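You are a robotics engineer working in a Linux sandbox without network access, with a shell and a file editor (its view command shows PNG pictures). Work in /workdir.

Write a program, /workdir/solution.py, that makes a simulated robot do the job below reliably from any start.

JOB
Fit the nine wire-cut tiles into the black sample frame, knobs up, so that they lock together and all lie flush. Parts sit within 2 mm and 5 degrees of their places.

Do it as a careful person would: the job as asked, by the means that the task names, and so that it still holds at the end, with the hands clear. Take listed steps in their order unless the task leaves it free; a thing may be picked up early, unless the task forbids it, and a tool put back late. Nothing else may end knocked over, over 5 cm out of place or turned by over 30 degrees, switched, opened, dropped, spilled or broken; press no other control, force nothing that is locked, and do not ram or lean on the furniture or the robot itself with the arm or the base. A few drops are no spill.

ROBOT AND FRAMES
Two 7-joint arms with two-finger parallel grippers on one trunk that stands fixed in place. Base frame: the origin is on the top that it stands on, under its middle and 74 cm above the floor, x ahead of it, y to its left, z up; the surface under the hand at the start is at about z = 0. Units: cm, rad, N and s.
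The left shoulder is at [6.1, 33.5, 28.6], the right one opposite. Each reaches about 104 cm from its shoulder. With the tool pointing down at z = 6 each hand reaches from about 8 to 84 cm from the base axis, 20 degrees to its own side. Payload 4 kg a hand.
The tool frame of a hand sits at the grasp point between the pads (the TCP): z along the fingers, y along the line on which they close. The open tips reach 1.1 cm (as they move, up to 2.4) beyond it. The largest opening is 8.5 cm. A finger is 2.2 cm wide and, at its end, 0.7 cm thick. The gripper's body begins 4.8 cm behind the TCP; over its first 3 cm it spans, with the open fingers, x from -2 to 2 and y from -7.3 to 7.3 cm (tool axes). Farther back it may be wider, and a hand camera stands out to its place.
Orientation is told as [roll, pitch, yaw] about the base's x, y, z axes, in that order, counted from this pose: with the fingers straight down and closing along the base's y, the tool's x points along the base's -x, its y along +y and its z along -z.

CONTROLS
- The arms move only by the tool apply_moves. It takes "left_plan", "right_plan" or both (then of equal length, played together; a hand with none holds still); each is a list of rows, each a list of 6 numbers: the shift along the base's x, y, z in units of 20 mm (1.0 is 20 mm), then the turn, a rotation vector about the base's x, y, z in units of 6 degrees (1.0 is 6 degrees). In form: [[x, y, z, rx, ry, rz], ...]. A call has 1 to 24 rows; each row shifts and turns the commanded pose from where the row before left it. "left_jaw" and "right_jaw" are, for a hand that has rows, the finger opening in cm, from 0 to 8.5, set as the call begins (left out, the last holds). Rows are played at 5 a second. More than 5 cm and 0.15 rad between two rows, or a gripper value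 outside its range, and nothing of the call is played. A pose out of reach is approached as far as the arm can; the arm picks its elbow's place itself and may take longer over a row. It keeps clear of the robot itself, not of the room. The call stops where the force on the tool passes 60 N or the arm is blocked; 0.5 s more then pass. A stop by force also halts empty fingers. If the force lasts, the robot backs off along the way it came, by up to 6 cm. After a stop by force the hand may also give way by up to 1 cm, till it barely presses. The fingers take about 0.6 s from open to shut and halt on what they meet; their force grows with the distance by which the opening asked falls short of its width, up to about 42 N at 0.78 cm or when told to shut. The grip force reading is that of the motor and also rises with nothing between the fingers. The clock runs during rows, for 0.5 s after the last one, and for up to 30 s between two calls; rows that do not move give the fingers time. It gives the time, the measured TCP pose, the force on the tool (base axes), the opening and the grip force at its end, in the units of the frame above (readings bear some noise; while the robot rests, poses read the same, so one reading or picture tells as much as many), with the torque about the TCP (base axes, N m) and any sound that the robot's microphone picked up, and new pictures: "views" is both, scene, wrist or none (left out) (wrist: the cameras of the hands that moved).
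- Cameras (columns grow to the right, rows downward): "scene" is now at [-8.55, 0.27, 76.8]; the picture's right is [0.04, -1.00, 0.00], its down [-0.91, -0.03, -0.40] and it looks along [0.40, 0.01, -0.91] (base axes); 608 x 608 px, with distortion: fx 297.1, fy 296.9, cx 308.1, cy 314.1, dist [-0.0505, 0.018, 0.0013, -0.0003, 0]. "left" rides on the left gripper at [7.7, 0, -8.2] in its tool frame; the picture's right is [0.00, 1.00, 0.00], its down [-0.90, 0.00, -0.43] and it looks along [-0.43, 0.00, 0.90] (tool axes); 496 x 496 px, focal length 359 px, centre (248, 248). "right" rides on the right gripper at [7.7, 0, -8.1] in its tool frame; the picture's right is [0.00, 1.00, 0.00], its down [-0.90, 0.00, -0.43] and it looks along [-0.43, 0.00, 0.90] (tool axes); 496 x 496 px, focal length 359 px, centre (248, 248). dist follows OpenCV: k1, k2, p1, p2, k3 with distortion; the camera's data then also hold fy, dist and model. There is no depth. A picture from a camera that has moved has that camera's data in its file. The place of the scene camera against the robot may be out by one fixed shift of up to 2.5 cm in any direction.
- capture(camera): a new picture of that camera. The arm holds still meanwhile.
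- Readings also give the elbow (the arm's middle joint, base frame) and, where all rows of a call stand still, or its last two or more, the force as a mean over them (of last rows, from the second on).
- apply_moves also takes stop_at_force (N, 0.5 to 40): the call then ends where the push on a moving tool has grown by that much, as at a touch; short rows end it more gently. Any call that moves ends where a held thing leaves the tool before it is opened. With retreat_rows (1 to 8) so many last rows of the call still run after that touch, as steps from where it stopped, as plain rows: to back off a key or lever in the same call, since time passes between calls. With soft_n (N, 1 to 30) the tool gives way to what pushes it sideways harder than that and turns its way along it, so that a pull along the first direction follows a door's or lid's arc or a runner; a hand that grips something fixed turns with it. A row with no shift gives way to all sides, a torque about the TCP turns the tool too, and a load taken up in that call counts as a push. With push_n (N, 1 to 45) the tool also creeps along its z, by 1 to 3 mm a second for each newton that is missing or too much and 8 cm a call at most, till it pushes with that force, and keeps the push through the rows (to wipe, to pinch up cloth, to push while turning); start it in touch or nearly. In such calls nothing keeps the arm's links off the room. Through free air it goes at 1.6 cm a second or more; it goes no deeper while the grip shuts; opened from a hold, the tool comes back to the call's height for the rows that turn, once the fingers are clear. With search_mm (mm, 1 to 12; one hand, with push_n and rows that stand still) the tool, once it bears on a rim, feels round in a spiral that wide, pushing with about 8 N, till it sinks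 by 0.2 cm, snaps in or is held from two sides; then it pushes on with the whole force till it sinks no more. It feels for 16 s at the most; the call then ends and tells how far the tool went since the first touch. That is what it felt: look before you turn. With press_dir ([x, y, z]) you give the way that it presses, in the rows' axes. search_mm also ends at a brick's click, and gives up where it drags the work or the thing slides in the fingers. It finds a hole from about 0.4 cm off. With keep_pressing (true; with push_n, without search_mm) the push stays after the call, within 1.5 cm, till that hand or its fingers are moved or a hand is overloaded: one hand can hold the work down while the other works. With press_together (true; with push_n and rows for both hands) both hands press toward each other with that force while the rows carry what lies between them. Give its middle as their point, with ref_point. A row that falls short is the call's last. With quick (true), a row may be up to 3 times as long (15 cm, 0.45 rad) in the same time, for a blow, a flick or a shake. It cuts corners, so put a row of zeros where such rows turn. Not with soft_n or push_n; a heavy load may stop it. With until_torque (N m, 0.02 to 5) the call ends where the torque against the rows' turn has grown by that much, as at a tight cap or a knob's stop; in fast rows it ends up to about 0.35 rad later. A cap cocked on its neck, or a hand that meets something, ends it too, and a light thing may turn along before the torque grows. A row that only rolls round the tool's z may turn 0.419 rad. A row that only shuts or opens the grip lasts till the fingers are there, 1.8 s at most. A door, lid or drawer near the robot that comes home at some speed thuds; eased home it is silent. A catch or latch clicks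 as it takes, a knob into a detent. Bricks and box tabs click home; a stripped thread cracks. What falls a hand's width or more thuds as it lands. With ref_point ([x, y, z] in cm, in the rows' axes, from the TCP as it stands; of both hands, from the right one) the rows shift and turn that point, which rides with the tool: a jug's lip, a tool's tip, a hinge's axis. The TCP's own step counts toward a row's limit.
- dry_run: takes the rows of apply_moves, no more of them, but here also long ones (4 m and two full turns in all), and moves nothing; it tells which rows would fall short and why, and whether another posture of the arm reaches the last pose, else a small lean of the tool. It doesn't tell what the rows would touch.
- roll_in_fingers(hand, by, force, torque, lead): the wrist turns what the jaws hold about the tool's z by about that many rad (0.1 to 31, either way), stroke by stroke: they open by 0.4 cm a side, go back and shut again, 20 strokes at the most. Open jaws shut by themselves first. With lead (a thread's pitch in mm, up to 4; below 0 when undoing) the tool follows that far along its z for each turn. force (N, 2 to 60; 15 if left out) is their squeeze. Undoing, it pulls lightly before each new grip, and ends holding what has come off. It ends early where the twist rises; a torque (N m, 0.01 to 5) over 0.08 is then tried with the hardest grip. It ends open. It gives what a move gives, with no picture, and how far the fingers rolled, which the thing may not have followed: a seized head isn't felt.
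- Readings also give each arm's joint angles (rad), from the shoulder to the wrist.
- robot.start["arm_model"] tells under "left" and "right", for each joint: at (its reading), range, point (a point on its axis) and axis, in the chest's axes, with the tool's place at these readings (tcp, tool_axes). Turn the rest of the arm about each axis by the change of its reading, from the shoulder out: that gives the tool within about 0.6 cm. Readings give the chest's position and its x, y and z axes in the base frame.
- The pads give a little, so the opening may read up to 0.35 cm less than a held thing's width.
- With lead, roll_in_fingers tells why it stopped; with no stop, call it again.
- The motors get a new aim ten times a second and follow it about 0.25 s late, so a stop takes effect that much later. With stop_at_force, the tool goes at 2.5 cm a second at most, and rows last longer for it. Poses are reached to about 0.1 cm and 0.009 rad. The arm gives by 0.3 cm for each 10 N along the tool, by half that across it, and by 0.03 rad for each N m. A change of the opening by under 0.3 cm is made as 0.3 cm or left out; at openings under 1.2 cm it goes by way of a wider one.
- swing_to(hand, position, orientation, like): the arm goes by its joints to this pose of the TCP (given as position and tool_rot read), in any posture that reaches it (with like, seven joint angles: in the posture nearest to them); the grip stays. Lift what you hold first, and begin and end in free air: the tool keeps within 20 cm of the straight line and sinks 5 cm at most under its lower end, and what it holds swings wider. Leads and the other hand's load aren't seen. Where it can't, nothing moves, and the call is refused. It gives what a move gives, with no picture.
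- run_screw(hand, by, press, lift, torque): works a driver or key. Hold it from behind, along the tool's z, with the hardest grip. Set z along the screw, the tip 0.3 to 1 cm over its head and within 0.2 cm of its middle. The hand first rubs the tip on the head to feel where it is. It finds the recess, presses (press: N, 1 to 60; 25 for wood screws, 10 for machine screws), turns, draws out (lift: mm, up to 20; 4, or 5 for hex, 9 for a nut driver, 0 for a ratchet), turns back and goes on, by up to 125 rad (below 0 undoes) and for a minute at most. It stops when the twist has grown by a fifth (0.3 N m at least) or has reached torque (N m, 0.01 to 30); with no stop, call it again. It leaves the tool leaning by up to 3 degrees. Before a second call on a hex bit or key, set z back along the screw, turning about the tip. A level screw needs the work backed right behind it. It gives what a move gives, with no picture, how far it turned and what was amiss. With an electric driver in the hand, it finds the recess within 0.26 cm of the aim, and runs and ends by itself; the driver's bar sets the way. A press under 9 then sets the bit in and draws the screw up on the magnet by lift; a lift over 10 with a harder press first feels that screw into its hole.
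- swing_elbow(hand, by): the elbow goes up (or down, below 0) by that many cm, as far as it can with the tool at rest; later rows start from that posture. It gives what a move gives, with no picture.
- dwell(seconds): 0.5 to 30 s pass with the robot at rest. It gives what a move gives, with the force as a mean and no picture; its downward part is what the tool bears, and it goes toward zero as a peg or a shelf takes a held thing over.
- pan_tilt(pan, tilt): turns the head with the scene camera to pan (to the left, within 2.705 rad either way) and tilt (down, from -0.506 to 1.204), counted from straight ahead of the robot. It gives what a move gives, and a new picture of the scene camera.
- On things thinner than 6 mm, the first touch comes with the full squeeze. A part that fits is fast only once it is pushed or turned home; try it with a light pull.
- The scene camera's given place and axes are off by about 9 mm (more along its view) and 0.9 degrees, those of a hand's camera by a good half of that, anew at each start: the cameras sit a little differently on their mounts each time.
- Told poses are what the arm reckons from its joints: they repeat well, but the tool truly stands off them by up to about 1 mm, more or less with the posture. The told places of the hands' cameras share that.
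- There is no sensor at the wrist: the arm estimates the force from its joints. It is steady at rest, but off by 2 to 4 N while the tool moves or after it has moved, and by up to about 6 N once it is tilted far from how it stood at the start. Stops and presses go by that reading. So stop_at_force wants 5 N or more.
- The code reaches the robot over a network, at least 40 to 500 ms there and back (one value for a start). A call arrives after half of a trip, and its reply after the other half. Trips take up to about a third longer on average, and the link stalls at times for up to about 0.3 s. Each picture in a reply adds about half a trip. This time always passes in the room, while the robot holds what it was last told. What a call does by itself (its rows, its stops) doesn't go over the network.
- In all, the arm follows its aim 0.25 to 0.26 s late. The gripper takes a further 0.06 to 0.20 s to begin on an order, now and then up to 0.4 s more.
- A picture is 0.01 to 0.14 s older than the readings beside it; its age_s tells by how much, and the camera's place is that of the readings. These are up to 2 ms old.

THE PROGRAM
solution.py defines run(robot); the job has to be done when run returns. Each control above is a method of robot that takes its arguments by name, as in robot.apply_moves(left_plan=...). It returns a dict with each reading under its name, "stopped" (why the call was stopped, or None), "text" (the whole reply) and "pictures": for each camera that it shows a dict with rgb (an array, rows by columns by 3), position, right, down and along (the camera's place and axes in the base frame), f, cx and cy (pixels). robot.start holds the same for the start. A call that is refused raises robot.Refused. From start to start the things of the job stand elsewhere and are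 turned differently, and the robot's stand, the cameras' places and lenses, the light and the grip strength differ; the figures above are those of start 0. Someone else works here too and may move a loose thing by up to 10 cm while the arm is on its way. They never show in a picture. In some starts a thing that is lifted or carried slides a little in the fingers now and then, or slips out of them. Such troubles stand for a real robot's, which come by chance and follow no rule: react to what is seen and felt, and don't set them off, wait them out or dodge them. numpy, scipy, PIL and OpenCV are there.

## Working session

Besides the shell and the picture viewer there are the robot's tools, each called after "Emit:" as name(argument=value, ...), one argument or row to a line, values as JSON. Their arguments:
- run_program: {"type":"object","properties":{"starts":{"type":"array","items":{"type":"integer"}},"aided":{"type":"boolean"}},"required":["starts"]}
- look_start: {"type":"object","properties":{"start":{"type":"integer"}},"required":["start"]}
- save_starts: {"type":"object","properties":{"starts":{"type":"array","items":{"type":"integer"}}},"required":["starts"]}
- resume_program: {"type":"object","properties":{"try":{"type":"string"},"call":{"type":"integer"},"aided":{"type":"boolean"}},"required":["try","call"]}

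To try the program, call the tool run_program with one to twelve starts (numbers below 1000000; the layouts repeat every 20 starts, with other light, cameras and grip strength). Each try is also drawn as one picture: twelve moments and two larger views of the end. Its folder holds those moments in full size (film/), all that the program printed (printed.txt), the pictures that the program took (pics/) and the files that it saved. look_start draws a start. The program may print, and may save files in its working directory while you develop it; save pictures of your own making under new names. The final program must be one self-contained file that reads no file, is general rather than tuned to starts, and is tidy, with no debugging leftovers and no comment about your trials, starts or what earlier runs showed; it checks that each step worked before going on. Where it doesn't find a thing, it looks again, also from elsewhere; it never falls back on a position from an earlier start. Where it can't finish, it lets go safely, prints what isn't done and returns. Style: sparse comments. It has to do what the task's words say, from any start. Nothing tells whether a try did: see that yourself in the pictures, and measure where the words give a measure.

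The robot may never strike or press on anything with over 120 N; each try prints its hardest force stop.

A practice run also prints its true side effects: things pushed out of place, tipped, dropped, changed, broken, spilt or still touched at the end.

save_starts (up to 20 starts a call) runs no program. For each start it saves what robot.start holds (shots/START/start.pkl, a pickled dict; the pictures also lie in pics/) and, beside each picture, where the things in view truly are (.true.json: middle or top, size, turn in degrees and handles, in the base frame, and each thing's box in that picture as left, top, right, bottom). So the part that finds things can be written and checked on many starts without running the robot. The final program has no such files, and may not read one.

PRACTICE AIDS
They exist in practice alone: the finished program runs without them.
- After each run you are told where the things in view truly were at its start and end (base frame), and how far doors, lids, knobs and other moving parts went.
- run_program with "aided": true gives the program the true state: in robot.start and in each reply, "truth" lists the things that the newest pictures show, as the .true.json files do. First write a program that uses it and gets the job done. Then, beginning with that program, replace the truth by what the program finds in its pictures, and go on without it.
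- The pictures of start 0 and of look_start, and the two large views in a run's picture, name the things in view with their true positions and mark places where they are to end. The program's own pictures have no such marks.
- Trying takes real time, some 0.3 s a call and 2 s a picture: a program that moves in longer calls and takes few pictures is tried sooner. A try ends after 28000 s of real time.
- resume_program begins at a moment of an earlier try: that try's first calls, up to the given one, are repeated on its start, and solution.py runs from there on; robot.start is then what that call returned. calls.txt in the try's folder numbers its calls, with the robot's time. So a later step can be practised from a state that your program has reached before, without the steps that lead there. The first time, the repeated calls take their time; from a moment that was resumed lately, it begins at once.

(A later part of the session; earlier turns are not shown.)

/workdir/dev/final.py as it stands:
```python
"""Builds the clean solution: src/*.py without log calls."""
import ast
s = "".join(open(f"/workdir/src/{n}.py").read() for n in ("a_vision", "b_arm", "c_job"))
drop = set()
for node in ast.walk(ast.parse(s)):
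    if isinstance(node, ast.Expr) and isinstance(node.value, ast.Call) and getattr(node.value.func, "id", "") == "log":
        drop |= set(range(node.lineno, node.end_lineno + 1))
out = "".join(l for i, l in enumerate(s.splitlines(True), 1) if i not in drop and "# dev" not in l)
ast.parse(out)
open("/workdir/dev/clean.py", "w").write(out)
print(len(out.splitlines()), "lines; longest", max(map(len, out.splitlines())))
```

```bash
cd /workdir; python3 dev/final.py; wc dev/clean.py; sed -n 1,420p dev/clean.py
```

```text
1089 lines; longest 112
 1089  6459 51194 dev/clean.py
"""Fit nine interlocking tiles into the sample frame, guided by the hand cameras.

Poses are 4x4 matrices in cm. A hand's pose has z up along the gripper and its camera toward -x.
"""
import itertools
import math
from collections import Counter

import cv2
import numpy as np
from numpy.linalg import inv, norm
from scipy.optimize import least_squares
from scipy.sparse import coo_matrix
from scipy.sparse.csgraph import dijkstra
from scipy.spatial import cKDTree
from scipy.spatial.transform import Rotation

PITCH, TILE_PLAY, FRAME_PLAY, BEVEL = 4.41, 0.04, 0.09, 0.04
THICK, KNOB_TOP, KNOB_WIDTH = 1.1, 2.7, 1.4
FLOOR, RIM, FRAME_HALF = 0.8, 1.9, 8.87
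CELLS = list(itertools.product((-1, 0, 1), repeat=2))
SIDES = np.array([[1.0, 0], [0, 1], [-1, 0], [0, -1]])
EAST, NORTH, WEST, SOUTH = range(4)

# The cut: half profiles as (along the side, outward), and each tab's cell, side and offset.
SQUARE = [(0.45, 0), (0.45, 0.70)]
DOVETAIL = [(0.38, 0), (0.71, 0.70)]
TEE = [(0.32, 0), (0.32, 0.35), (0.68, 0.35), (0.68, 0.75)]
ROUND = [(0.32, 0), (0.32, 0.13), (0.58, 0.38), (0.58, 0.60), (0.29, 0.82)]
TABS = [
    ((-1, -1), SOUTH, ROUND, 0.9), ((-1, -1), EAST, DOVETAIL, -0.5),
    ((0, -1), NORTH, SQUARE, -0.5),
    ((1, -1), WEST, TEE, -0.5), ((1, -1), NORTH, ROUND, 0.5),
    ((-1, 0), SOUTH, TEE, 0),
    ((0, 0), WEST, ROUND, 0), ((0, 0), EAST, DOVETAIL, 0.5),
    ((1, 0), EAST, TEE, -0.9), ((1, 0), NORTH, SQUARE, 0),
    ((-1, 1), SOUTH, DOVETAIL, 0), ((-1, 1), WEST, SQUARE, -0.9),
    ((0, 1), SOUTH, TEE, -0.5), ((0, 1), WEST, SQUARE, 0.5),
    ((1, 1), NORTH, DOVETAIL, -0.9), ((1, 1), WEST, ROUND, -0.5),
]

# An edge counts only where the camera sees its wall at a slope within these bounds.
ANY, AWAY, TOWARD, WELL_TOWARD = (-99, 99), (-99, 0.02), (0.02, 99), (0.15, 99)

# How far a fit may move from its guess: x, y, z and the turns about them.
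LEVEL = np.array([1, 1, 0.05, 0.003, 0.003, 0.2])
PERCHED = np.array([1, 1, 0.1, 0.03, 0.03, 0.2])
FREE = np.array([1, 1, 1, 0.2, 0.2, 0.2])
KNOWN = np.array([0.1, 0.1, 0.015, 0.002, 0.002, 0.005])
FLUSH = np.array([0.1, 0.1, 0.005, 0.002, 0.002, 0.03])
FIRM = np.array([0.03, 0.05, 0.02, 0.005, 0.005, 0.01])
SAGGED = np.array([0.03, 0.05, 0.5, 0.005, 0.01, 0.01])
SLID = np.array([0.3, 0.05, 0.5, 0.02, 0.15, 0.05])


def pose(x=0.0, y=0.0, z=0.0, yaw=0.0, pitch=0.0):
    return twist([x, y, z, 0, 0, yaw]) @ twist([0, 0, 0, 0, pitch, 0])


def twist(v):
    place = np.eye(4)
    place[:3, :3] = Rotation.from_rotvec(v[3:]).as_matrix()
    place[:3, 3] = v[:3]
    return place


def untwist(place):
    return np.r_[place[:3, 3], Rotation.from_matrix(place[:3, :3]).as_rotvec()]


def apply(place, points):
    return np.asarray(points, float) @ place[:3, :3].T + place[:3, 3]


def raised(place, by):
    return pose(z=by) @ place


def heading(place):
    return math.atan2(place[1, 0] - place[0, 1], place[0, 0] + place[1, 1])


def tilt(place):
    return math.acos(np.clip(place[2, 2], -1, 1))


def wrap(angle):
    return (angle + math.pi) % math.tau - math.pi


def box(xs, ys, zs):
    return np.array(list(itertools.product(xs, ys, zs)), float)


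def grid(centre, half, step):
    axis = np.arange(-half, half + 0.01, step)
    return np.array(list(itertools.product(axis, axis))) + centre


def turned(place, yaw):
    """A pose turned on the spot to a heading."""
    result = pose(yaw=yaw - heading(place)) @ place
    result[:3, 3] = place[:3, 3]
    return result


def cell_pose(cell):
    return pose(cell[0] * PITCH, cell[1] * PITCH, FLOOR)


def outline(cell, half, grow, tabs=TABS):
    """Anticlockwise outline of the square about a cell, with the tabs and sockets on it."""
    centre = np.array(cell) * PITCH
    corners = []
    for side, out in enumerate(SIDES):
        along = SIDES[(side + 1) % 4]
        corners.append(half * (out - along))
        for owner, way, profile, offset in tabs:
            root = (owner + SIDES[way] / 2) * PITCH + abs(SIDES[way - 1]) * offset - centre
            if way % 2 == side % 2 and abs(root @ out - half) < 0.01 and abs(root @ along) < half:
                whole = [(-u, v) for u, v in profile] + profile[::-1]
                corners += [root + u * along + v * SIDES[way] for u, v in whole]
    corners = np.array(corners)
    run = np.roll(corners, -1, 0) - corners
    after = run[:, ::-1] * [1, -1] / norm(run, axis=1)[:, None]
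    before = np.roll(after, 1, 0)
    return corners + grow * (after + before) / (1 + (after * before).sum(1))[:, None]


def octagon(half, chamfer):
    return np.array([half * SIDES[s] + k * (half - chamfer) * SIDES[(s + 1) % 4]
                     for s in range(4) for k in (-1, 1)])


def edge_points(corners, z, step, facing=ANY, bright=0, shortest=0.25):
    """Rows of x, y, z, direction, facing and bright (1: brighter inside) along an outline."""
    rows = []
    for a, b in zip(corners, np.roll(corners, -1, 0)):
        length = norm(b - a)
        if length >= shortest:
            way, count = (b - a) / length, max(1, round((length - 0.16) / step))
            for at in 0.08 + (length - 0.16) * (np.arange(count) + 0.5) / count:
                rows.append([*(a + at * way), z, *way, *facing, bright])
    return np.array(rows)


class Model:
    """A body's edges, the tops of knobs that may hide them, and how many points a view must show."""

    def __init__(self, *edges, knobs=(), least=20):
        self.edges = np.vstack(edges)
        self.knobs, self.least = knobs, least


def tile_model(cell, tabs=TABS, foot=False):
    """A loose tile; toward the camera, the lower edge of its bevel is the one that shows."""
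    top, wall = [outline(cell, PITCH / 2, grow - TILE_PLAY, tabs) for grow in (0, BEVEL)]
    edges = [edge_points(top, THICK, 0.12, AWAY), edge_points(wall, THICK - BEVEL, 0.12, TOWARD),
             edge_points(octagon(KNOB_WIDTH / 2, 0.3), KNOB_TOP - 0.12, 0.15, AWAY)]
    if foot:
        edges.append(edge_points(top, 0.06, 0.15, WELL_TOWARD, shortest=0.6))
    return Model(*edges, knobs=[(0, 0, KNOB_TOP)], least=25 if foot else 130)


OUTLINES = {cell: outline(cell, PITCH / 2, -TILE_PLAY - 0.015) for cell in CELLS}
BLANK = tile_model((0, 0), tabs=())
TILES = {cell: tile_model(cell) for cell in CELLS}
HELD = {cell: tile_model(cell, foot=True) for cell in CELLS}
SEATED = {cell: Model(edge_points(c, THICK, 0.12, bright=1), knobs=[(0, 0, KNOB_TOP)])
          for cell, c in OUTLINES.items()}
KNOB = Model(edge_points(octagon(KNOB_WIDTH / 2, 0.3), KNOB_TOP - 0.12, 0.08, AWAY),
             edge_points(octagon(KNOB_WIDTH / 2, 0.3), THICK, 0.08, TOWARD))
POCKET = outline((0, 0), 1.5 * PITCH, FRAME_PLAY)[::-1]
OUTSIDE = octagon(FRAME_HALF, 0.8)
FRAME_SHAPE = Model(edge_points(POCKET, RIM, 0.3, AWAY, shortest=1),
                    edge_points(POCKET, FLOOR, 0.3, WELL_TOWARD, shortest=1),
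                    edge_points(OUTSIDE, RIM, 0.3, AWAY))
SOCKETS = Model(*[e[abs(e[:, :2]).max(1) > 1.5 * PITCH + 0.2]
                  for e in [edge_points(POCKET, RIM, 0.1)]])


def frame_model(placed):
    """The frame's top edges, with the tiles that lie in it (their poses by cell)."""
    parts = [edge_points(c, RIM, 0.25, facing) for c in (POCKET, OUTSIDE)
             for facing in (AWAY, WELL_TOWARD)]
    for cell, place in placed.items():
        middle = place[:2, 3]
        parts[:2] = [e[abs(e[:, :2] - middle).max(1) > PITCH / 2 + 0.95] for e in parts[:2]]
        parts.append(edge_points(OUTLINES[cell] @ place[:2, :2].T + middle, RIM, 0.25, bright=1))
    return Model(*parts, knobs=[(*p[:2, 3], FLOOR + KNOB_TOP) for p in placed.values()])


class View:
    """A picture with its camera; mount corrects the camera's told pose."""

    def __init__(self, picture, mount=np.eye(4)):
        axes = np.array([picture[k] for k in ("right", "down", "along")], float).T
        self.told = twist([*picture["position"], *Rotation.from_matrix(axes).as_rotvec()])
        self.pose = self.told @ mount
        self.focal = np.array([picture["f"], picture.get("fy", picture["f"])])
        self.centre = np.array([picture["cx"], picture["cy"]]) - 0.5
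        self.radial = picture.get("dist", (0, 0))[:2]
        self.image = cv2.GaussianBlur(np.float32(picture["rgb"]), (0, 0), 0.7)
        self.grain = np.median(norm(self.image[2:] - self.image[:-2], axis=2)) / 2
        self.free = np.zeros(self.image.shape[:2], np.uint8)
        self.free[3:-3, 3:-3] = 1

    def project(self, points):
        local = (points - self.pose[:3, 3]) @ self.pose[:3, :3]
        flat = local[..., :2] / np.maximum(local[..., 2:], 0.1)
        r2 = np.minimum((flat ** 2).sum(-1, keepdims=True), 3)
        return self.centre + self.focal * flat * (1 + self.radial[0] * r2 + self.radial[1] * r2 ** 2)

    def read(self, pixels, layer=None):
        at = np.float32(pixels.clip(-9, 2000))
        return cv2.remap(self.image if layer is None else layer, at, None, cv2.INTER_LINEAR)

    def hide(self, points):
        hull = cv2.convexHull(np.int32(self.project(points)))
        cv2.fillConvexPoly(self.free, hull, 0)
        cv2.polylines(self.free, [hull], True, 0, 5)

    def hide_fingers(self, hand, opening):
        gap = opening / 2
        pad = box((-1.1, 1.1), (gap, gap + 0.75), (-2.4, 1.5))
        knuckle = box((-1.4, 1.4), (gap, gap + 2.4), (1.4, 3))
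        back = np.vstack([box((-0.8, 0.8), (gap, gap + 1.4), (-1.2,)), knuckle * [0.6, 1, 1]])
        link = np.vstack([knuckle, box((-2, 2), (0, 7.3), (5,))])
        for part, mirror in itertools.product((pad, back, link), (1, -1)):
            self.hide(apply(hand, part * [1, mirror, 1]))

    def flatten(self, plane, half, res):
        """The picture as it lies on a plane, where that is in sight, and the grid's coordinates."""
        axis = np.arange(-half, half, 1 / res)
        x, y = np.meshgrid(axis, axis)
        pixels = self.project(apply(plane, np.dstack([x, y, 0 * x])))
        return self.read(pixels), self.read(pixels, self.free), axis


def trace(view, model, place, radius):
    """The model's points in sight, their normals in the picture and the way to the nearest edge."""
    points, way, facing, bright = np.split(model.edges, [3, 5, 7], axis=1)
    eye = apply(inv(place), view.pose[:3, 3])
    ray = (eye - points)[:, :2] / (eye[2] - points[:, 2:])
    slope = ray[:, 0] * way[:, 1] - ray[:, 1] * way[:, 0]
    keep = (facing[:, 0] < slope) & (slope <= facing[:, 1])
    for x, y, top in model.knobs:
        to_knob, below = [x, y] - points[:, :2], top - points[:, 2]
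        rise = ((to_knob * ray).sum(1) / ((ray ** 2).sum(1) + 1e-9)).clip(0, below)
        keep &= (norm(to_knob - ray * rise[:, None], axis=1) > 0.95) | (below < 0.3)
    pixels = view.project(apply(place, points))
    keep &= view.read(pixels[None], view.free)[0] > 0
    points, way, bright, pixels = points[keep], way[keep], bright[keep], pixels[keep]
    if not keep.any():
        return points, pixels, pixels, np.zeros(0)
    along = view.project(apply(place, points + 0.01 * np.c_[way, 0 * bright])) - pixels
    along /= norm(along, axis=1)[:, None]
    normal = along[:, ::-1] * [-1, 1]
    steps = np.arange(-radius - 1, radius + 1.1, 0.5)
    line = pixels[:, None] + steps[:, None] * normal[:, None]
    profile = sum(view.read(line + k * along[:, None]) for k in (-1, 0, 1)) / 3
    change = profile[:, 2:] - profile[:, :-2]
    strength = norm(change, axis=2) * ((bright == 0) | (change.sum(2) < 0))
    before, middle, after = strength[:, :-2], strength[:, 1:-1], strength[:, 2:]
    peak = (middle >= before) & (middle > after) & (middle > 1.5 + 1.5 * view.grain)
    merit = peak * np.sqrt(middle) * np.exp(-(steps[2:-2] / radius) ** 2)
    best = np.arange(len(points)), merit.argmax(1)
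    bend = np.minimum(before[best] - 2 * middle[best] + after[best], -1e-6)
    offset = steps[2:-2][best[1]] + 0.25 * (before[best] - after[best]) / bend
    return points, pixels, normal, np.where(peak[best], offset, np.inf)


def support(views, model, place):
    """The share of the model's visible edge points that lie on an edge of the pictures."""
    offsets = np.concatenate([trace(view, model, place, 2.5)[3] for view in views])
    return np.exp(-(offsets / 1.3) ** 4).sum() / max(len(offsets), model.least * len(views))


def fit(views, model, guess, spread, radii=(5, 3, 2, 2), pivot=None, start=np.zeros(6)):
    """Move a model from its guessed pose onto the edges; spread counts in the pivot's axes."""
    pivot = guess if pivot is None else pivot
    local, v = inv(pivot) @ guess, np.array(start, float)
    for radius in radii:
        place = pivot @ twist(v) @ local
        nudged = [pivot @ twist(v + 1e-4 * unit) @ local for unit in np.eye(6)]
        slopes, offsets = [], []
        for view in views:
            points, pixels, normal, offset = trace(view, model, place, radius)
            found = np.isfinite(offset)
            slopes.append(np.array([((view.project(apply(p, points)) - pixels) * normal).sum(1)
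                                    for p in nudged]).T[found] / 1e-4)
            offsets.append(offset[found])
        slopes, offsets, step = np.vstack(slopes), np.concatenate(offsets), np.zeros(6)
        for scale in (radius / 2, radius / 3, radius / 4):
            weight = 1 / (1 + ((offsets - slopes @ step) / scale) ** 2) / (radius / 2) ** 2
            step = np.linalg.solve(slopes.T @ (slopes * weight[:, None]) + np.diag(spread ** -2.0),
                                   slopes.T @ (weight * offsets) - v / spread ** 2)
        v += step
    return pivot @ twist(v) @ local


def spot_frame(view, around, half):
    """Score and rough pose (up to quarter turns) of a light square in a dark border."""
    res = 3
    plane = pose(*around, 1.3)
    image, seen, axis = view.flatten(plane, half + 11, res)
    shade = np.log(image.mean(2) + 10)
    shade[seen == 0] = np.median(shade[seen > 0]) if seen.any() else 0
    x, y = np.meshgrid(*[np.arange(-11 * res, 11 * res + 1) / res] * 2)
    best = (0, plane)
    for yaw in np.radians(np.arange(0, 90, 3)):
        c, s = math.cos(yaw), math.sin(yaw)
        ring = np.maximum(abs(c * x + s * y), abs(c * y - s * x))
        pattern = np.select([ring < 5, ring < 1.5 * PITCH, ring < FRAME_HALF, ring < 10.5],
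                            [0.3, 1, -1.2, 0.4], 0)
        scores = cv2.matchTemplate(shade, np.float32(pattern), cv2.TM_CCOEFF_NORMED)
        _, score, _, (col, row) = cv2.minMaxLoc(scores)
        if score > best[0]:
            best = score, pose(*around) @ pose(axis[col] + 11, axis[row] + 11, 0, yaw)
    return best


def spot_tiles(view, plane, half, res=5):
    """Scores and rough poses of squares with a dark knob that stand on a plane, best first."""
    image, seen, axis = view.flatten(plane @ pose(z=THICK), half, res)
    tops = view.flatten(plane @ pose(z=KNOB_TOP - 0.2), half, res)[0]
    image = cv2.GaussianBlur(image, (0, 0), 0.7)
    slope = (cv2.Sobel(image, -1, 1, 0) + 1j * cv2.Sobel(image, -1, 0, 1)) / 8
    field = (slope ** 2).sum(2)
    field *= cv2.erode(seen, np.ones((5, 5))) / (abs(field) + 25)
    size = math.ceil(3.2 * res)
    yaws, scores = np.radians(np.arange(0, 90, 7.5)), []
    sides = BLANK.edges[BLANK.edges[:, 2] == THICK]
    for yaw in yaws:
        at = (sides[:, 0] + 1j * sides[:, 1]) * np.exp(1j * yaw) * res + size * (1 + 1j)
        kernel = np.zeros((2 * size + 1,) * 2, complex)
        np.add.at(kernel, (np.int32(at.imag.round()), np.int32(at.real.round())),
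                  -((sides[:, 3] + 1j * sides[:, 4]) * np.exp(1j * yaw)) ** 2 / len(sides))
        scores.append(sum(cv2.filter2D(np.float32(part(field)), -1, np.float32(part(kernel)))
                          for part in (np.real, np.imag)))
    reach = np.hypot(*np.meshgrid(*[np.arange(-size, size + 1) / res] * 2))
    knob, plate = [cv2.filter2D(layer.mean(2), -1, np.float32(mask / mask.sum())) + 5
                   for layer, mask in ((tops, reach < 0.5), (image, abs(reach - 1.6) < 0.4))]
    score = np.max(scores, 0) + 0.4 * np.clip(np.log(plate / knob) / 0.5 - 1, -1, 0)
    peaks = np.argwhere((score == cv2.dilate(score, np.ones((3 * res,) * 2))) & (score > 0.25))
    turn = yaws[np.argmax(scores, 0)]
    spots = [(score[r, c], plane @ pose(axis[c], axis[r], 0, turn[r, c])) for r, c in peaks]
    return sorted(spots, key=lambda spot: -spot[0])


def identify(views, guess, spread):
    """Which tile stands at a rough pose: its cell, pose, support and lead over the next reading."""
    square = fit(views, BLANK, guess, spread, (6, 4, 3))
    turned = [square @ pose(yaw=k * math.pi / 2) for k in range(4)]
    readings = sorted(((support(views, TILES[cell], place), cell, k)
                       for cell in CELLS for k, place in enumerate(turned)), reverse=True)
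    refined = []
    for _, cell, k in readings[:3]:
        place = fit(views, TILES[cell], turned[k], spread, (3, 2, 2))
        refined.append((support(views, TILES[cell], place), cell, place))
    (score, cell, place), (second, _, _), _ = sorted(refined, key=lambda r: -r[0])
    return cell, place, score, score - second


def locate(views, cell, near, others):
    """The pose of a tile that lies near a point at any height and slant, or None."""
    planes = [(pose(*near, z), 14) for z in (0, FLOOR, RIM)]
    planes += [(pose(*at, 1.3, k * math.tau / 8, slant), 5.5)
               for at in grid(near, 4, 4) for k in range(8) for slant in (0.3, 0.6)]
    model, readings = TILES[cell], []

    def vacant(place):
        return all(norm((place - other)[:3, 3]) > 1.5 for other in others)

    for view in views:
        spots = [spot for plane, half in planes for spot in spot_tiles(view, plane, half)
                 if vacant(spot[1])]
        fits = [fit([view], model, rough @ pose(yaw=k * math.pi / 2), FREE, (8, 6, 4, 3, 2))
                for _, rough in sorted(spots, key=lambda spot: -spot[0])[:30] for k in range(4)]
        for place in sorted(fits, key=lambda place: -support([view], model, place))[:5]:
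            place = fit(views, model, place, FREE, (10, 6, 4, 3, 2, 2))
            if -0.3 < place[2, 3] < 4 and vacant(place) and support(views, KNOB, place) > 0.4:
                readings.append((support(views, model, place), place))
    score, place = max(readings, key=lambda reading: reading[0], default=(0, None))
    return place if score > 0.7 else None


def see_held(view, cell, hand, held):
    """A held tile's pose in the hand and its support, whether or not it has slid."""
    model, pivot = HELD[cell], hand @ pose(z=0.6 - TIP)
    place = fit([view], model, hand @ held, FIRM, (3, 2, 2), pivot)
    score = support([view], model, place)
    for spread, shifts, pitches in ((SAGGED, (0,), (0,)), (SLID, (0, -0.3, 0.3), (0, -0.2, 0.2))):
        if score < 0.85:
            slid = max((fit([view], model, hand @ held, spread, (6, 4, 3, 2, 2), pivot, (x, 0, z, 0, by, 0))
                        for x, z, by in itertools.product(shifts, (0, -0.3, -0.6, -0.9), pitches)),
                       key=lambda slid: support([view], model, slid))
            if support([view], model, slid) > score + 0.08:
                place, score = slid, support([view], model, slid)
    return inv(hand) @ place, score


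def see_frame(view, around, half, known=None):
    """The frame's pose in a view of all of it, or None."""
    score, rough = spot_frame(view, around, half)
    if score < 0.25:
        return None
    place = fit([view], FRAME_SHAPE, rough, FREE * [1, 1, 1, 0.1, 0.1, 1], (10, 8, 6, 4, 3))
    turned = [fit([view], frame_model({}), place @ pose(yaw=k * math.pi / 2), FREE, (3, 2, 2))
              for k in range(4)]
    if known is not None:
        place = min(turned, key=lambda p: abs(wrap(heading(p) - heading(known))))
    else:
        second, first = sorted((support([view], SOCKETS, p), k) for k, p in enumerate(turned))[2:]
        if first[0] - second[0] < 0.15:
            return None
        place = turned[first[1]]
    return place if support([view], frame_model({}), place) > 0.5 else None
```

```bash
cd /workdir; sed -n 420,760p dev/clean.py
```

```text
def calibrate(sightings):
    """Mount correction, frame pose and misfit, from pairs of a view and the frame as seen in it."""
    def errors(v):
        top = pose(v[6], v[7], RIM, v[8])
        misses = [untwist(inv(top) @ view.told @ twist(v[:6]) @ inv(view.pose) @ seen @ pose(z=RIM))
                  / [0.04, 0.04, 0.05, 0.006, 0.006, 0.002] for view, seen in sightings]
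        return np.r_[np.ravel(misses), v[:3] / 0.5, v[3:6] / 0.01]

    first = sightings[0][1]
    result = least_squares(errors, np.r_[np.zeros(6), first[:2, 3], heading(first)], loss="soft_l1")
    v = result.x
    return twist(v[:6]), pose(v[6], v[7], 0, v[8]), np.sqrt(np.mean(result.fun[:-6] ** 2))


# The robot, in cm and rad.
TIP, WRIST, CAMERA_REACH = 2.36, 31.0, 9.5
NEAREST, FARTHEST, ACROSS = 24.6, 72.5, 1.2
OPEN, GIVE = 2.8, 0.035
STILL = [0.0] * 6


class Trouble(Exception):
    """The job can't go on."""


class Arm:
    def __init__(self, robot, side):
        self.robot, self.side = robot, side
        self.sign = 1 if side == "left" else -1
        self.shoulder = np.array([6.1, 33.5 * self.sign, 28.6])
        self.mount = None
        self.note(robot.start)
        self.aim = self.pose

    def note(self, reply):
        self.reply = reply
        turn = Rotation.from_euler("xyz", reply[self.side + "_tool_rot"]).as_rotvec()
        self.pose = twist([*reply[self.side + "_position"], *turn])
        self.opening = reply[self.side + "_grip_width"]
        self.last_joint = reply[self.side + "_joint angles"][6]

    def holds(self):
        return abs(self.opening - KNOB_WIDTH) < 0.3

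    def stretch(self, place):
        return norm(apply(place, [0, 0, WRIST]) - self.shoulder)

    def bearing(self, place):
        """How far the arm is swung across the body."""
        x, y, _ = apply(place, [0, 0, WRIST]) - self.shoulder
        return -self.sign * math.atan2(y, x)

    def neutral(self, place):
        """The heading that leaves the last joint in the middle of its range."""
        return self.sign * (math.pi - self.bearing(place))

    def wound(self, place):
        return wrap(heading(place) - self.neutral(place))

    def strain(self, place):
        """How awkward a pose is for this arm; infinite where it is out of reach."""
        stretch = self.stretch(place)
        if not NEAREST < stretch < FARTHEST:
            return math.inf
        camera = apply(place, [-CAMERA_REACH, 0, 0])
        return (max(0, 27 - stretch) * 0.3 + max(0, stretch - 60) * 0.1
                + max(0, abs(self.wound(place)) - 1.9) * 2 + max(0, self.bearing(place) - ACROSS) * 15
                + max(0, 14 - norm(camera[:2])) * 0.2)

    def rows(self, goals, step, turn):
        """Rows through the goals; turns go the way round that the last joint allows."""
        here, rows = self.aim, []
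        yaw = self.neutral(here) - self.sign * self.last_joint
        yaw += wrap(heading(here) - yaw)
        for goal in goals:
            by = wrap(heading(goal) - yaw)
            if abs(by) > 0.4 or abs(yaw + by - self.neutral(goal)) > 3.5:
                by = self.neutral(goal) + self.wound(goal) - yaw
            shift = goal[:3, 3] - here[:3, 3]
            lean, new_lean = [untwist(pose(yaw=-heading(p)) @ p)[3:] for p in (here, goal)]
            count = math.ceil(max(norm(shift) / step, (abs(by) + norm(new_lean - lean)) / turn, 1))
            part = np.linspace(0, 1, count + 1)[:, None]
            turns = (Rotation.from_rotvec((yaw + part * by) * [0, 0, 1])
                     * Rotation.from_rotvec(lean + part * (new_lean - lean)))
            rows += [[*(shift / count / 2), *(change / math.radians(6))]
                     for change in (turns[1:] * turns[:-1].inv()).as_rotvec()]
            here, yaw = goal, yaw + by
        return [[float(v) for v in row] for row in rows]

    def can(self, *goals):
        try:
            reply = self.robot.dry_run(**{self.side + "_plan": self.rows(goals, 40, 1.2)})
        except self.robot.Refused:
            return False
        return "every row is in reach" in reply["text"]

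    def lift_elbow(self):
        """Swing the elbow back up if it has sagged toward the head's mast."""
        elbow = np.array(self.reply[self.side + "_elbow"])
        sag = apply(pose(yaw=self.sign * self.bearing(self.pose)), self.shoulder - elbow)[1]
        if self.sign * sag > 11:
            self.note(self.robot.swing_elbow(hand=self.side, by=30))

    def move(self, *goals, step=4.0, jaw=None, touch=None, rest=0, look=False):
        """Go through the goals; False if the arm was stopped, fell short or lost what it held."""
        across = any(self.bearing(place) > ACROSS for place in (self.aim, *goals))
        rows = self.rows(goals, min(step, 2), 0.1) if across else self.rows(goals, step, 0.14)
        rows += [STILL] * (2 if look else rest)
        holding = jaw is None and self.holds()
        while rows:
            count = 24 if touch or len(rows) < 10 else 7
            if not touch and len(rows) > 4 and self.pose[2, 3] > 7.5:
                self.lift_elbow()
            call = {self.side + "_plan": rows[:count], self.side + "_jaw": jaw, "stop_at_force": touch,
                    "views": "wrist" if look and len(rows) <= count else None}
            rows = rows[count:]
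            self.note(self.robot.apply_moves(**{k: v for k, v in call.items() if v is not None}))
            if self.reply["stopped"] or "out of reach" in self.reply["text"] or holding > self.holds():
                self.aim = self.pose
                return False
        self.aim = goals[-1] if goals else self.aim
        if look and norm((self.aim - self.pose)[:3, 3]) > 0.15:
            self.aim = self.pose
        return True

    def press(self, force):
        """Push straight down with a force."""
        self.note(self.robot.apply_moves(**{self.side + "_plan": [STILL] * 5},
                                         push_n=force, press_dir=[0, 0, -1]))
        self.aim = raised(self.pose, -GIVE * force)

    def settle(self, goal):
        """Bring the measured pose onto the goal; returns the command's lead over it."""
        self.move(self.aim @ inv(self.pose) @ goal, step=0.5, touch=10, rest=1)
        for _ in range(4):
            miss = untwist(inv(self.pose) @ goal)
            if norm(miss[:2]) < 0.04 and abs(miss[5]) < 0.006:
                break
            self.move(self.aim @ twist(miss * [0.7, 0.7, 0, 0, 0, 0.7]), rest=1)
        return self.aim @ inv(goal)

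    def view(self):
        """The hand camera's picture from where the arm stands."""
        pictures = self.reply["pictures"]
        if self.side not in pictures:
            pictures = self.robot.capture(camera=self.side)["pictures"]
        view = View(pictures[self.side], np.eye(4) if self.mount is None else self.mount)
        view.hide_fingers(self.pose, self.opening)
        return view

    def rise(self, height):
        self.move(raised(self.aim, max(0.0, height - self.aim[2, 3])))


# Heights of the hand over the bench, of the hand over its grip, and of a carried tile.
TRAVEL, CLOSE, SURVEY, PARK = 11.0, 13.0, 20.0, 38.0
PEEK, CARRY = 5.5, 4.4
# How far from the frame's middle a tile comes down to cross the rim.
GATE = 13.0
LEANS = (0, 0.17, -0.17, 0.35, -0.35, 0.55, -0.55)
NUDGES = ((0, 0), (0, 0), (0, 0), (0.12, 0), (-0.12, 0), (0, 0.12), (0, -0.12))
COMPASS = np.array([[math.cos(a), math.sin(a)] for a in np.arange(16) * math.tau / 16])


def grip(quarter, lean):
    """The hand's pose on a tile's knob, in the tile's axes."""
    tips = THICK + 0.28 + 1.1 * abs(math.sin(lean))
    return pose(0, 0, tips, quarter * math.pi / 2, lean) @ pose(z=TIP)


def on_bench(place):
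    return abs(place[2, 3]) < 0.3 and tilt(place) < 0.04


class Job:
    def __init__(self, robot):
        self.robot = robot
        self.arms = [Arm(robot, "left"), Arm(robot, "right")]
        self.arm = self.held = self.frame = None
        self.scene_shift = np.zeros(2)
        self.ground = [np.zeros(2)]
        self.loose, self.placed, self.homes = {}, {}, {}
        self.ruled_out, self.setbacks = set(), Counter()

    def missing(self):
        return [cell for cell in CELLS if cell not in self.placed]

    def unseen(self):
        return [cell for cell in self.missing() if cell not in self.loose]

    def others(self, cell):
        """Poses of the known tiles but one."""
        known = {**self.loose, **{c: self.frame @ p for c, p in self.placed.items()}}
        return [place for c, place in known.items() if c != cell]

    def outside(self, points):
        """How far points lie beyond the patch of bench on which the frame and tiles were found."""
        corners = apply(self.frame, box((-9, 9), (-9, 9), (0,)))[:, :2]
        known = np.vstack([corners, *self.ground, *self.homes.values()])
        return (points @ COMPASS.T - (known @ COMPASS.T).max(0)).max(-1)

    def on_frame(self, point, margin=1.8):
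        return abs(apply(inv(self.frame), [*point, 0])).max() < FRAME_HALF + margin

    # Getting about

    def detour(self, start, goal, avoid=()):
        """Poses from start to goal round the robot's own parts and, if it pays, other things."""
        arm = self.arm
        inner = math.sqrt(max(1, (NEAREST + 1) ** 2 - (start[2, 3] + WRIST - arm.shoulder[2]) ** 2))
        discs = [((0, 0), 17, 30), (arm.shoulder[:2], inner, 60),
                 (arm.shoulder[:2] * [1, -1], 18, 30), *avoid]
        a, b = start[:2, 3], goal[:2, 3]
        points = np.vstack([a, b, grid((a + b) / 2, norm(b - a) / 2 + 15, 1.5)])
        toll = (1 + np.maximum(0, self.outside(points) - 4)
                + np.maximum(0, norm(points - arm.shoulder[:2], axis=1) - 68)
                + sum(weight * np.maximum(0, 1 - norm(points - at, axis=1) / radius)
                      for at, radius, weight in discs))
        i, j = cKDTree(points).query_pairs(3.5, output_type="ndarray").T
        costs = (norm(points[i] - points[j], axis=1) + 0.01) * (toll[i] + toll[j])
        onward = dijkstra(coo_matrix((costs, (i, j)), shape=(len(points),) * 2).tocsr(),
                          directed=False, indices=1, return_predecessors=True)[1]
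        path = [0]
        while path[-1] != 1:
            path.append(onward[path[-1]])
        corners = cv2.approxPolyDP(np.float32(points[path]), 1.2, False)[:, 0]
        lengths = np.cumsum(norm(np.diff(corners, axis=0), axis=1))
        way = []
        for corner, length in zip(corners[1:-1], lengths):
            part = length / lengths[-1]
            place = pose(*(corner - b), max(0, start[2, 3] - goal[2, 3])) @ goal
            wound = (1 - part) * arm.wound(start) + part * arm.wound(goal)
            way.append(turned(place, arm.neutral(place) + wound))
        return [*way, goal]

    def way_to(self, goal):
        """Poses that take the empty hand to a goal, clear of the things on the bench."""
        start = self.arm.aim
        if norm((goal - start)[:2, 3]) < 3 and abs(wrap(heading(goal) - heading(start))) < 0.4:
            return [goal]
        height = max(TRAVEL, min(SURVEY, max(start[2, 3], goal[2, 3])))
        up, over = [raised(place, max(0, height - place[2, 3])) for place in (start, goal)]
        return [up, *self.detour(up, over), goal]

    def hub(self, arm, wound):
        place = pose(*self.frame[:2, 3], PARK - 8)
        return turned(place, arm.neutral(place) + np.clip(wound, -2, 2))

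    def park(self, arm):
        spot = pose(*(arm.shoulder[:2] + [24, 16 * arm.sign]), PARK)
        spot = turned(spot, arm.neutral(spot) + np.clip(arm.wound(arm.aim), -2, 2))
        if arm is self.arm:
            arm.move(*self.way_to(self.hub(arm, arm.wound(spot))), jaw=OPEN)
            self.arm = None
        else:
            arm.rise(PARK - 4)
        arm.move(spot, jaw=OPEN)

    def use(self, arm):
        """Make this the working arm, with the other one parked."""
        if arm is not self.arm:
            if self.arm is not None:
                self.park(self.arm)
            self.arm = arm
            arm.move(self.hub(arm, arm.wound(arm.aim)))

    def look_at(self, point, height, anew=False):
        """A hand's view of a point on the bench, or None; anew asks for another side."""
        def unease(arm):
            return abs(norm(point - arm.shoulder[:2]) - 38) - 14 * (arm is self.arm)

        for arm in sorted(self.arms, key=unease):
            stations = []
            for ahead, aside, k in itertools.product((-6, -3, 0), np.arange(-3, 4) * height / 6, range(12)):
                place = pose(*point, height, k * math.tau / 12) @ pose(-ahead, -aside)
                at, turn = place[:2, 3], abs(arm.wound(place) - arm.wound(arm.aim))
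                crowd = min(norm(at), norm(at - arm.shoulder[:2] * [1, -1]))
                cost = (arm.strain(place) + 0.1 * abs(aside) + 0.1 * abs(ahead + 3)
                        + 0.3 * max(0, self.outside(at) - 2) + 0.3 * max(0, 22 - crowd)
                        + (2 * abs(turn - 2.5) if anew else 0.3 * turn))
                if cost < math.inf and self.outside(at) < (7 if height > CLOSE else 5):
                    stations.append((cost, place))
            for _, place in sorted(stations, key=lambda station: station[0])[:24:4]:
                self.use(arm)
                way = self.way_to(place)
                if arm.can(*way) and arm.move(*way, jaw=OPEN, look=True):
                    return arm.view()
        return None

    # Finding things

    def scene(self):
        if self.arm is not None:
            self.park(self.arm)
        return View(self.robot.capture(camera="scene")["pictures"]["scene"])

    def find_frame(self):
        """Find the frame with the head, then measure it with the hands; returns the head's view."""
        for pan in (None, 0, 0.5, -0.5):
            if pan is not None:
                self.robot.pan_tilt(pan=pan, tilt=1.1)
            view = self.scene()
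            score, self.frame = spot_frame(view, (33, 0), 30)
            rough = self.frame[:2, 3]
            if score > 0.25:
                arms = sorted(self.arms, key=lambda arm: -norm(rough - arm.shoulder[:2]))
                arms = [arm for arm in arms if self.calibrate(arm)]
                if arms:
                    self.arms, self.scene_shift = arms, self.frame[:2, 3] - rough
                    self.use(arms[-1])
                    return view
        raise Trouble("the frame was not found")

    def calibrate(self, arm):
        """Look at the frame from several sides, for its pose and the camera's true mounting."""
        known = self.frame if any(other.mount is not None for other in self.arms) else None
        side = 1 if arm.wound(arm.aim) > 0 else -1
        frame, sightings = self.frame, []

        def views(stations, ahead):
            for wound, height in stations:
                place = pose(*frame[:2, 3], height)
                place = turned(place, arm.neutral(place) + side * wound) @ pose(x=ahead)
                if arm.strain(place) < math.inf:
                    self.use(arm)
                    if arm.can(place) and arm.move(place, look=True):
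                        yield arm.view()

        for view in views(((1.7, 25), (0, 18), (-1.7, 21), (-0.9, 27), (0.9, 22), (2.2, 19)), 2):
            seen = see_frame(view, frame[:2, 3], 8, known)
            if seen is not None:
                sightings.append((view, seen))
                frame = known = seen
            if len(sightings) == 3:
                break
        else:
            return False
        arm.mount, frame, _ = calibrate(sightings)
        spread = np.array([0.3, 0.3, 0.2, 0.006, 0.006, 0.015])
        for view in views(((-1.7, 9), (0, 9), (1.7, 9)), 3):
```

```bash
cd /workdir; sed -n 760,1089p dev/clean.py
```

```text
        for view in views(((-1.7, 9), (0, 9), (1.7, 9)), 3):
            seen = fit([view], FRAME_SHAPE, frame, spread, (8, 6, 4))
            seen = fit([view], frame_model({}), seen, spread, (3, 2, 2))
            if support([view], frame_model({}), seen) > 0.5:
                sightings.append((view, seen))
        arm.mount, self.frame, misfit = calibrate(sightings)
        return True

    def record(self, cell, place):
        """Note where a loose tile is."""
        if cell not in self.loose or norm(untwist(inv(self.loose[cell]) @ place)) > 0.5:
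            self.ruled_out = {option for option in self.ruled_out if option[0] != cell}
        if on_bench(place):
            self.homes.setdefault(cell, place[:2, 3])
        self.placed.pop(cell, None)
        self.loose[cell] = place

    def scan(self, view):
        """Note every tile that stands on the bench in a hand's view; returns the doubtful spots."""
        below, doubtful = pose(*self.arm.pose[:2, 3]), []
        spots = [rough for _, rough in spot_tiles(view, below, self.arm.pose[2, 3] + 6)
                 if not self.on_frame(rough[:2, 3]) and self.outside(rough[:2, 3]) < 18]
        for rough in spots[:8]:
            cell, place, score, lead = identify([view], rough, LEVEL)
            if score > 0.9 and lead > 0.03 and support([view], KNOB, place) > 0.5:
                self.record(cell, place)
            elif score > 0.55:
                doubtful.append(place[:2, 3])
        return doubtful

    def is_new(self, point):
        return all(norm(point - place[:2, 3]) > 4.2 for place in self.loose.values())

    def inspect(self, point, height=SURVEY):
        """Look for tiles round a point, and from closer by at what is in doubt there."""
        view = self.look_at(point, height)
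        for spot in [] if view is None else self.scan(view):
            if self.unseen() and self.is_new(spot) and norm(spot - point) < 12:
                closer = self.look_at(spot, CLOSE, anew=True)
                if closer is not None:
                    self.scan(closer)

    def tour(self, points, height, skip_known):
        """Inspect points, the working arm's side first, until every tile is accounted for."""
        while points and self.unseen():
            arm = self.arm or self.arms[0]
            points.sort(key=lambda at: norm(at - arm.aim[:2, 3])
                        + 100 * (abs(norm(at - arm.shoulder[:2]) - 42) > 22))
            point = points.pop(0)
            if self.is_new(point) or not skip_known:
                self.inspect(point, height)

    def survey(self, scene):
        """Take a closer look at whatever seems to be a tile to the head camera."""
        spots = [(score, place[:2, 3] + self.scene_shift)
                 for score, place in spot_tiles(scene, pose(*self.frame[:2, 3]), 52, 4)]
        spots = [(score, at) for score, at in spots
                 if not self.on_frame(at) and norm(at - self.frame[:2, 3]) < 50]
        count = len(self.missing())
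        if not self.homes:
            self.ground += [at for score, at in spots[:count] if score > 0.5]
        for batch in (spots[:count], spots[count:count + 4]):
            self.tour([at for _, at in batch], SURVEY, True)

    def sweep(self):
        """Go over the frame and the bench with the hand cameras."""
        points = grid(self.frame[:2, 3], 42, 14)
        self.tour(list(points[(self.outside(points) < 12) & (norm(points, axis=1) > 7)]), SURVEY + 4, False)

    def find_again(self, cell, near):
        """Look for a tile that is not where it was thought to be: on the bench, then at any slant."""
        self.loose.pop(cell, None)
        self.placed.pop(cell, None)
        self.inspect(near)
        for point in (near, *(near + 8 * SIDES)):
            if cell not in self.unseen():
                return
            views = [self.look_at(point, CLOSE, anew=True) for _ in range(2)]
            if None not in views and not (self.on_frame(point) and self.check(cell, views)):
                place = locate(views, cell, point, self.others(cell))
                if place is not None:
                    self.record(cell, place)

    # Choosing what to do

    def awkward(self, arm, hand):
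        body = apply(hand, [[-CAMERA_REACH, 0, 7], [0, -7.3, 5], [0, 7.3, 5]])
        if body[:, 2].min() < CARRY:
            return math.inf
        return arm.strain(hand) + 0.5 * max(0, self.outside(body[:, :2]).max() - 4) + 4 * tilt(hand)

    def options(self):
        """Ways to bring a loose tile on, best first: into its cell, or else to a handier place."""
        found = []
        for (cell, place), arm, quarter, lean in itertools.product(
                self.loose.items(), self.arms, range(4), LEANS):
            hold = grip(quarter, lean)
            cost = (self.awkward(arm, place @ hold) + (2 + 4 * abs(lean) if lean else 0)
                    + 3 * (arm is not self.arm) - 2 * (cell == (0, 0)) * (1 + len(self.placed))
                    - 30 * self.on_frame(place[:2, 3]) + self.setbacks[cell] + 2 * self.setbacks[cell, quarter])
            for direct in (True, False):
                option = cell, arm, quarter, lean, direct
                total = cost + (arm.strain(self.frame @ cell_pose(cell) @ hold) if direct else 14)
                if total < math.inf and option not in self.ruled_out:
                    found.append((total, option))
        return [option for _, option in sorted(found, key=lambda entry: entry[0])]

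    def spare_place(self, cell, hold):
        """A handy pose for a tile on the bench, where one has stood before and none stands now."""
        def cost(place):
            at = place[:2, 3]
            crowd = sum(max(0, 9 - norm(at - other[:2, 3])) for other in self.others(cell))
            onward = min(self.awkward(arm, place @ grip(quarter, 0))
                         + arm.strain(self.frame @ cell_pose(cell) @ grip(quarter, 0))
                         for arm in self.arms for quarter in range(4))
            return (10 * crowd + self.awkward(self.arm, place @ hold) + min(onward, 10)
                    + 0.05 * norm(at - self.frame[:2, 3]) + 20 * self.on_frame(at, 4))

        return min((pose(*at, 0, k * math.tau / 6) for at in self.homes.values() for k in range(6)),
                   key=cost)

    def gates(self, cell, hold):
        """Poses outside the rim from which a tile can go low to its cell, past no other's knob."""
        seat, found = self.frame @ cell_pose(cell), []
        for way in SIDES:
            gate = seat @ pose(*way * (GATE - PITCH * way @ cell))
            lane = np.linspace(gate[:2, 3], seat[:2, 3], 12)
            cost = (self.awkward(self.arm, gate @ hold) + 0.3 * norm(lane[0] - lane[-1])
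                    + 0.1 * norm(lane[0] - self.loose[cell][:2, 3]))
            if cost < 14 and all(norm(lane - p[:2, 3], axis=1).min() > 4.2 for p in self.others(cell)):
                found.append((cost, gate))
        return [gate for _, gate in sorted(found, key=lambda entry: entry[0])]

    def carry_way(self, cell, hand, hold, target):
        """Poses that lift a tile from a hand's pose and bring it, low and level, over a target."""
        tile = hand @ inv(hold)
        height = CARRY + 3 * math.sin(tilt(tile))
        lifted = pose(*tile[:2, 3], CARRY, heading(tile)) @ hold
        over = raised(target, CARRY - target[2, 3]) @ hold
        avoid = [(p[:2, 3], 6, 12) for p in self.others(cell)]
        avoid += [(apply(self.frame, [6 * x, 6 * y, 0])[:2], 7.5, 12) for x, y in CELLS]
        return [raised(hand, height - tile[2, 3]), lifted, *self.detour(lifted, over, avoid)]

    def step(self):
        """Carry out the best way there is to bring one tile on; False if there is none."""
        for option in self.options():
            cell, arm, quarter, lean, direct = option
            self.use(arm)
            hold = grip(quarter, lean)
            hand = self.loose[cell] @ hold
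            approach = self.way_to(hand @ pose(z=PEEK))
            target = self.frame @ cell_pose(cell) if direct else self.spare_place(cell, hold)
            gates = self.gates(cell, hold) if direct and not self.on_frame(hand[:2, 3], 0) else []
            for via in (*gates, target):
                carry = self.carry_way(cell, hand, hold, via)
                if arm.can(*approach, hand, *carry, via @ hold, target @ hold):
                    break
            else:
                self.ruled_out.add(option)
                continue
            if self.pick(cell, hold, approach):
                if direct:
                    self.deliver(cell, via)
                else:
                    self.set_aside(cell)
            if cell not in self.placed:
                self.setbacks.update([cell, (cell, quarter)])
            return True
        return False

    # Handling a tile

    def pick(self, cell, hold, approach):
        """Grip a tile by its knob and note its pose in the hand; False if that fails."""
        arm, place = self.arm, self.loose[cell]
        spread = LEVEL if on_bench(place) else PERCHED
        for _ in range(3):
            arm.move(*approach, jaw=OPEN, look=True)
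            seen, there, score, lead = identify([arm.view()], place, spread)
            if (seen != cell or score < (0.85 if on_bench(place) else 0.65)
                    or abs(wrap(heading(there) - heading(place))) > 0.3):
                self.find_again(cell, place[:2, 3])
                return False
            shift, place = norm((there - place)[:3, 3]), there
            approach = [place @ hold @ pose(z=PEEK)]
            if shift < 0.4:
                break
        hand = place @ hold
        if arm.move(hand @ pose(z=2.5), hand, step=1.0, touch=10):
            arm.move(jaw=0, rest=3)
            arm.move(look=True)
            if arm.holds():
                view, centred = arm.view(), inv(arm.pose) @ place
                centred[1, 3] = 0
                place = fit([view], HELD[cell], arm.pose @ centred,
                            spread * [0.2, 0.2, 0.2, 1, 1, 0.1], (7, 5, 3, 2, 2))
                score = support([view], HELD[cell], place)
                if score > 0.6:
                    self.held = inv(arm.pose) @ place
                    del self.loose[cell]
                    return True
        self.let_go()
        self.find_again(cell, place[:2, 3])
        return False

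    def let_go(self):
        arm, self.held = self.arm, None
        arm.move(jaw=OPEN, rest=4)
        arm.move(arm.aim @ pose(z=PEEK + 1), step=2, look=True)

    def frame_in(self, view):
        """The frame's pose as this view shows it."""
        model = frame_model(self.placed)
        frame = fit([view], model, self.frame, KNOWN, (4, 3, 2, 2))
        return frame

    def carry(self, cell, target):
        """Bring the held tile over a target; False if it didn't get there."""
        arm = self.arm
        return arm.move(*self.carry_way(cell, arm.aim, inv(self.held), target), step=2.5)

    def deliver(self, cell, via):
        """Take the held tile to its cell, low from via on, and put it in, or else set it aside."""
        arm, target = self.arm, self.frame @ cell_pose(cell)
        low = [raised(place, THICK + 1) @ inv(self.held) for place in (via, target)]
        if (self.carry(cell, via) and arm.move(*low, step=1.0, touch=10, look=True)
                and self.insert(cell)):
            self.let_go()
            if not self.check(cell, [arm.view()]):
                self.find_again(cell, target[:2, 3])
        else:
            self.set_aside(cell)

    def insert(self, cell):
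        """Line the held tile up with its cell and press it home; False if it won't go."""
        arm = self.arm
        for attempt, nudge in enumerate(NUDGES):
            if not arm.holds():
                return False
            view = arm.view()
            held, score = see_held(view, cell, arm.pose, self.held)
            if score < 0.6:
                return False
            self.held = held
            view.hide(apply(arm.pose @ held, box((-3, 3), (-3, 3), (0, THICK))))
            seat = self.frame_in(view) @ cell_pose(cell) @ pose(*nudge) @ inv(held)
            lead = arm.settle(raised(seat, THICK + 0.35))
            if arm.holds():
                arm.move(lead @ raised(seat, -0.08), step=0.2, touch=6)
            if arm.holds() and (attempt or arm.pose[2, 3] < seat[2, 3] + 0.7):
                arm.press(14)
                if arm.pose[2, 3] < seat[2, 3] + 0.2:
                    return True
            arm.move(raised(arm.aim, seat[2, 3] + THICK + 0.8 - arm.aim[2, 3]), step=0.5, look=True)
        return False

    def put_down(self):
        """Lower the held tile until it bears on something, and let go."""
        arm = self.arm
        if arm.holds():
            arm.move(raised(arm.aim, -(arm.aim @ self.held)[2, 3] - 0.5), step=0.5, touch=7)
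        else:
            arm.move(raised(arm.aim, 2))
        self.let_go()

    def set_aside(self, cell):
        """Stand the held tile on the bench; look where it is, also if it has slipped out."""
        arm = self.arm
        if arm.holds():
            self.carry(cell, self.spare_place(cell, inv(self.held)))
        near = (arm.pose @ self.held)[:2, 3]
        self.put_down()
        self.find_again(cell, near)

    def check(self, cell, views):
        """See whether a tile lies flush in its cell, and note where."""
        self.placed.pop(cell, None)
        places = []
        for view in views:
            frame = self.frame_in(view)
            place = fit([view], SEATED[cell], frame @ cell_pose(cell), FLUSH, (3, 2, 2))
            if support([view], SEATED[cell], place) < 0.65 or support([view], KNOB, place) < 0.3:
                return False
            places.append(inv(frame) @ place)
        # A tile that stands proud seems to shift from one view to the next.
        shifts = np.array([(place - cell_pose(cell))[:2, 3] for place in places])
        if norm(shifts.mean(0)) < 0.2 and norm(shifts[0] - shifts[-1]) < 0.15:
            self.placed[cell] = places[0]
        return cell in self.placed

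    def review(self):
        """Check all tiles from two sides, and look more closely at any that seem out of place."""
        views = [self.look_at(self.frame[:2, 3], CLOSE, anew) for anew in (False, True)]
        views = [view for view in views if view is not None]
        for cell in [cell for cell in CELLS if views and not self.check(cell, views)]:
            self.find_again(cell, (self.frame @ cell_pose(cell))[:2, 3])

    def work(self):
        for arm in self.arms:
            self.park(arm)
        self.survey(self.find_frame())
        for _ in range(45):
            if not self.missing():
                self.review()
            if not self.missing():
                return
            if not self.step():
                self.survey(self.scene())
                self.sweep()
                self.ruled_out.clear()
                if not self.step():
                    raise Trouble("the tiles that are left were not found knob up and within reach")
        raise Trouble("too many attempts failed")

    def withdraw(self):
        if self.held is not None:
            self.put_down()
        if self.arm is not None:
            self.arm.rise(SURVEY)


def run(robot):
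    job = Job(robot)
    try:
        job.work()
        print("All nine tiles lie flush in the frame.")
    except (Trouble, robot.Refused) as trouble:
        print(f"Not done ({trouble}); cells without their tile: {job.missing()}")
    finally:
        job.withdraw()
```

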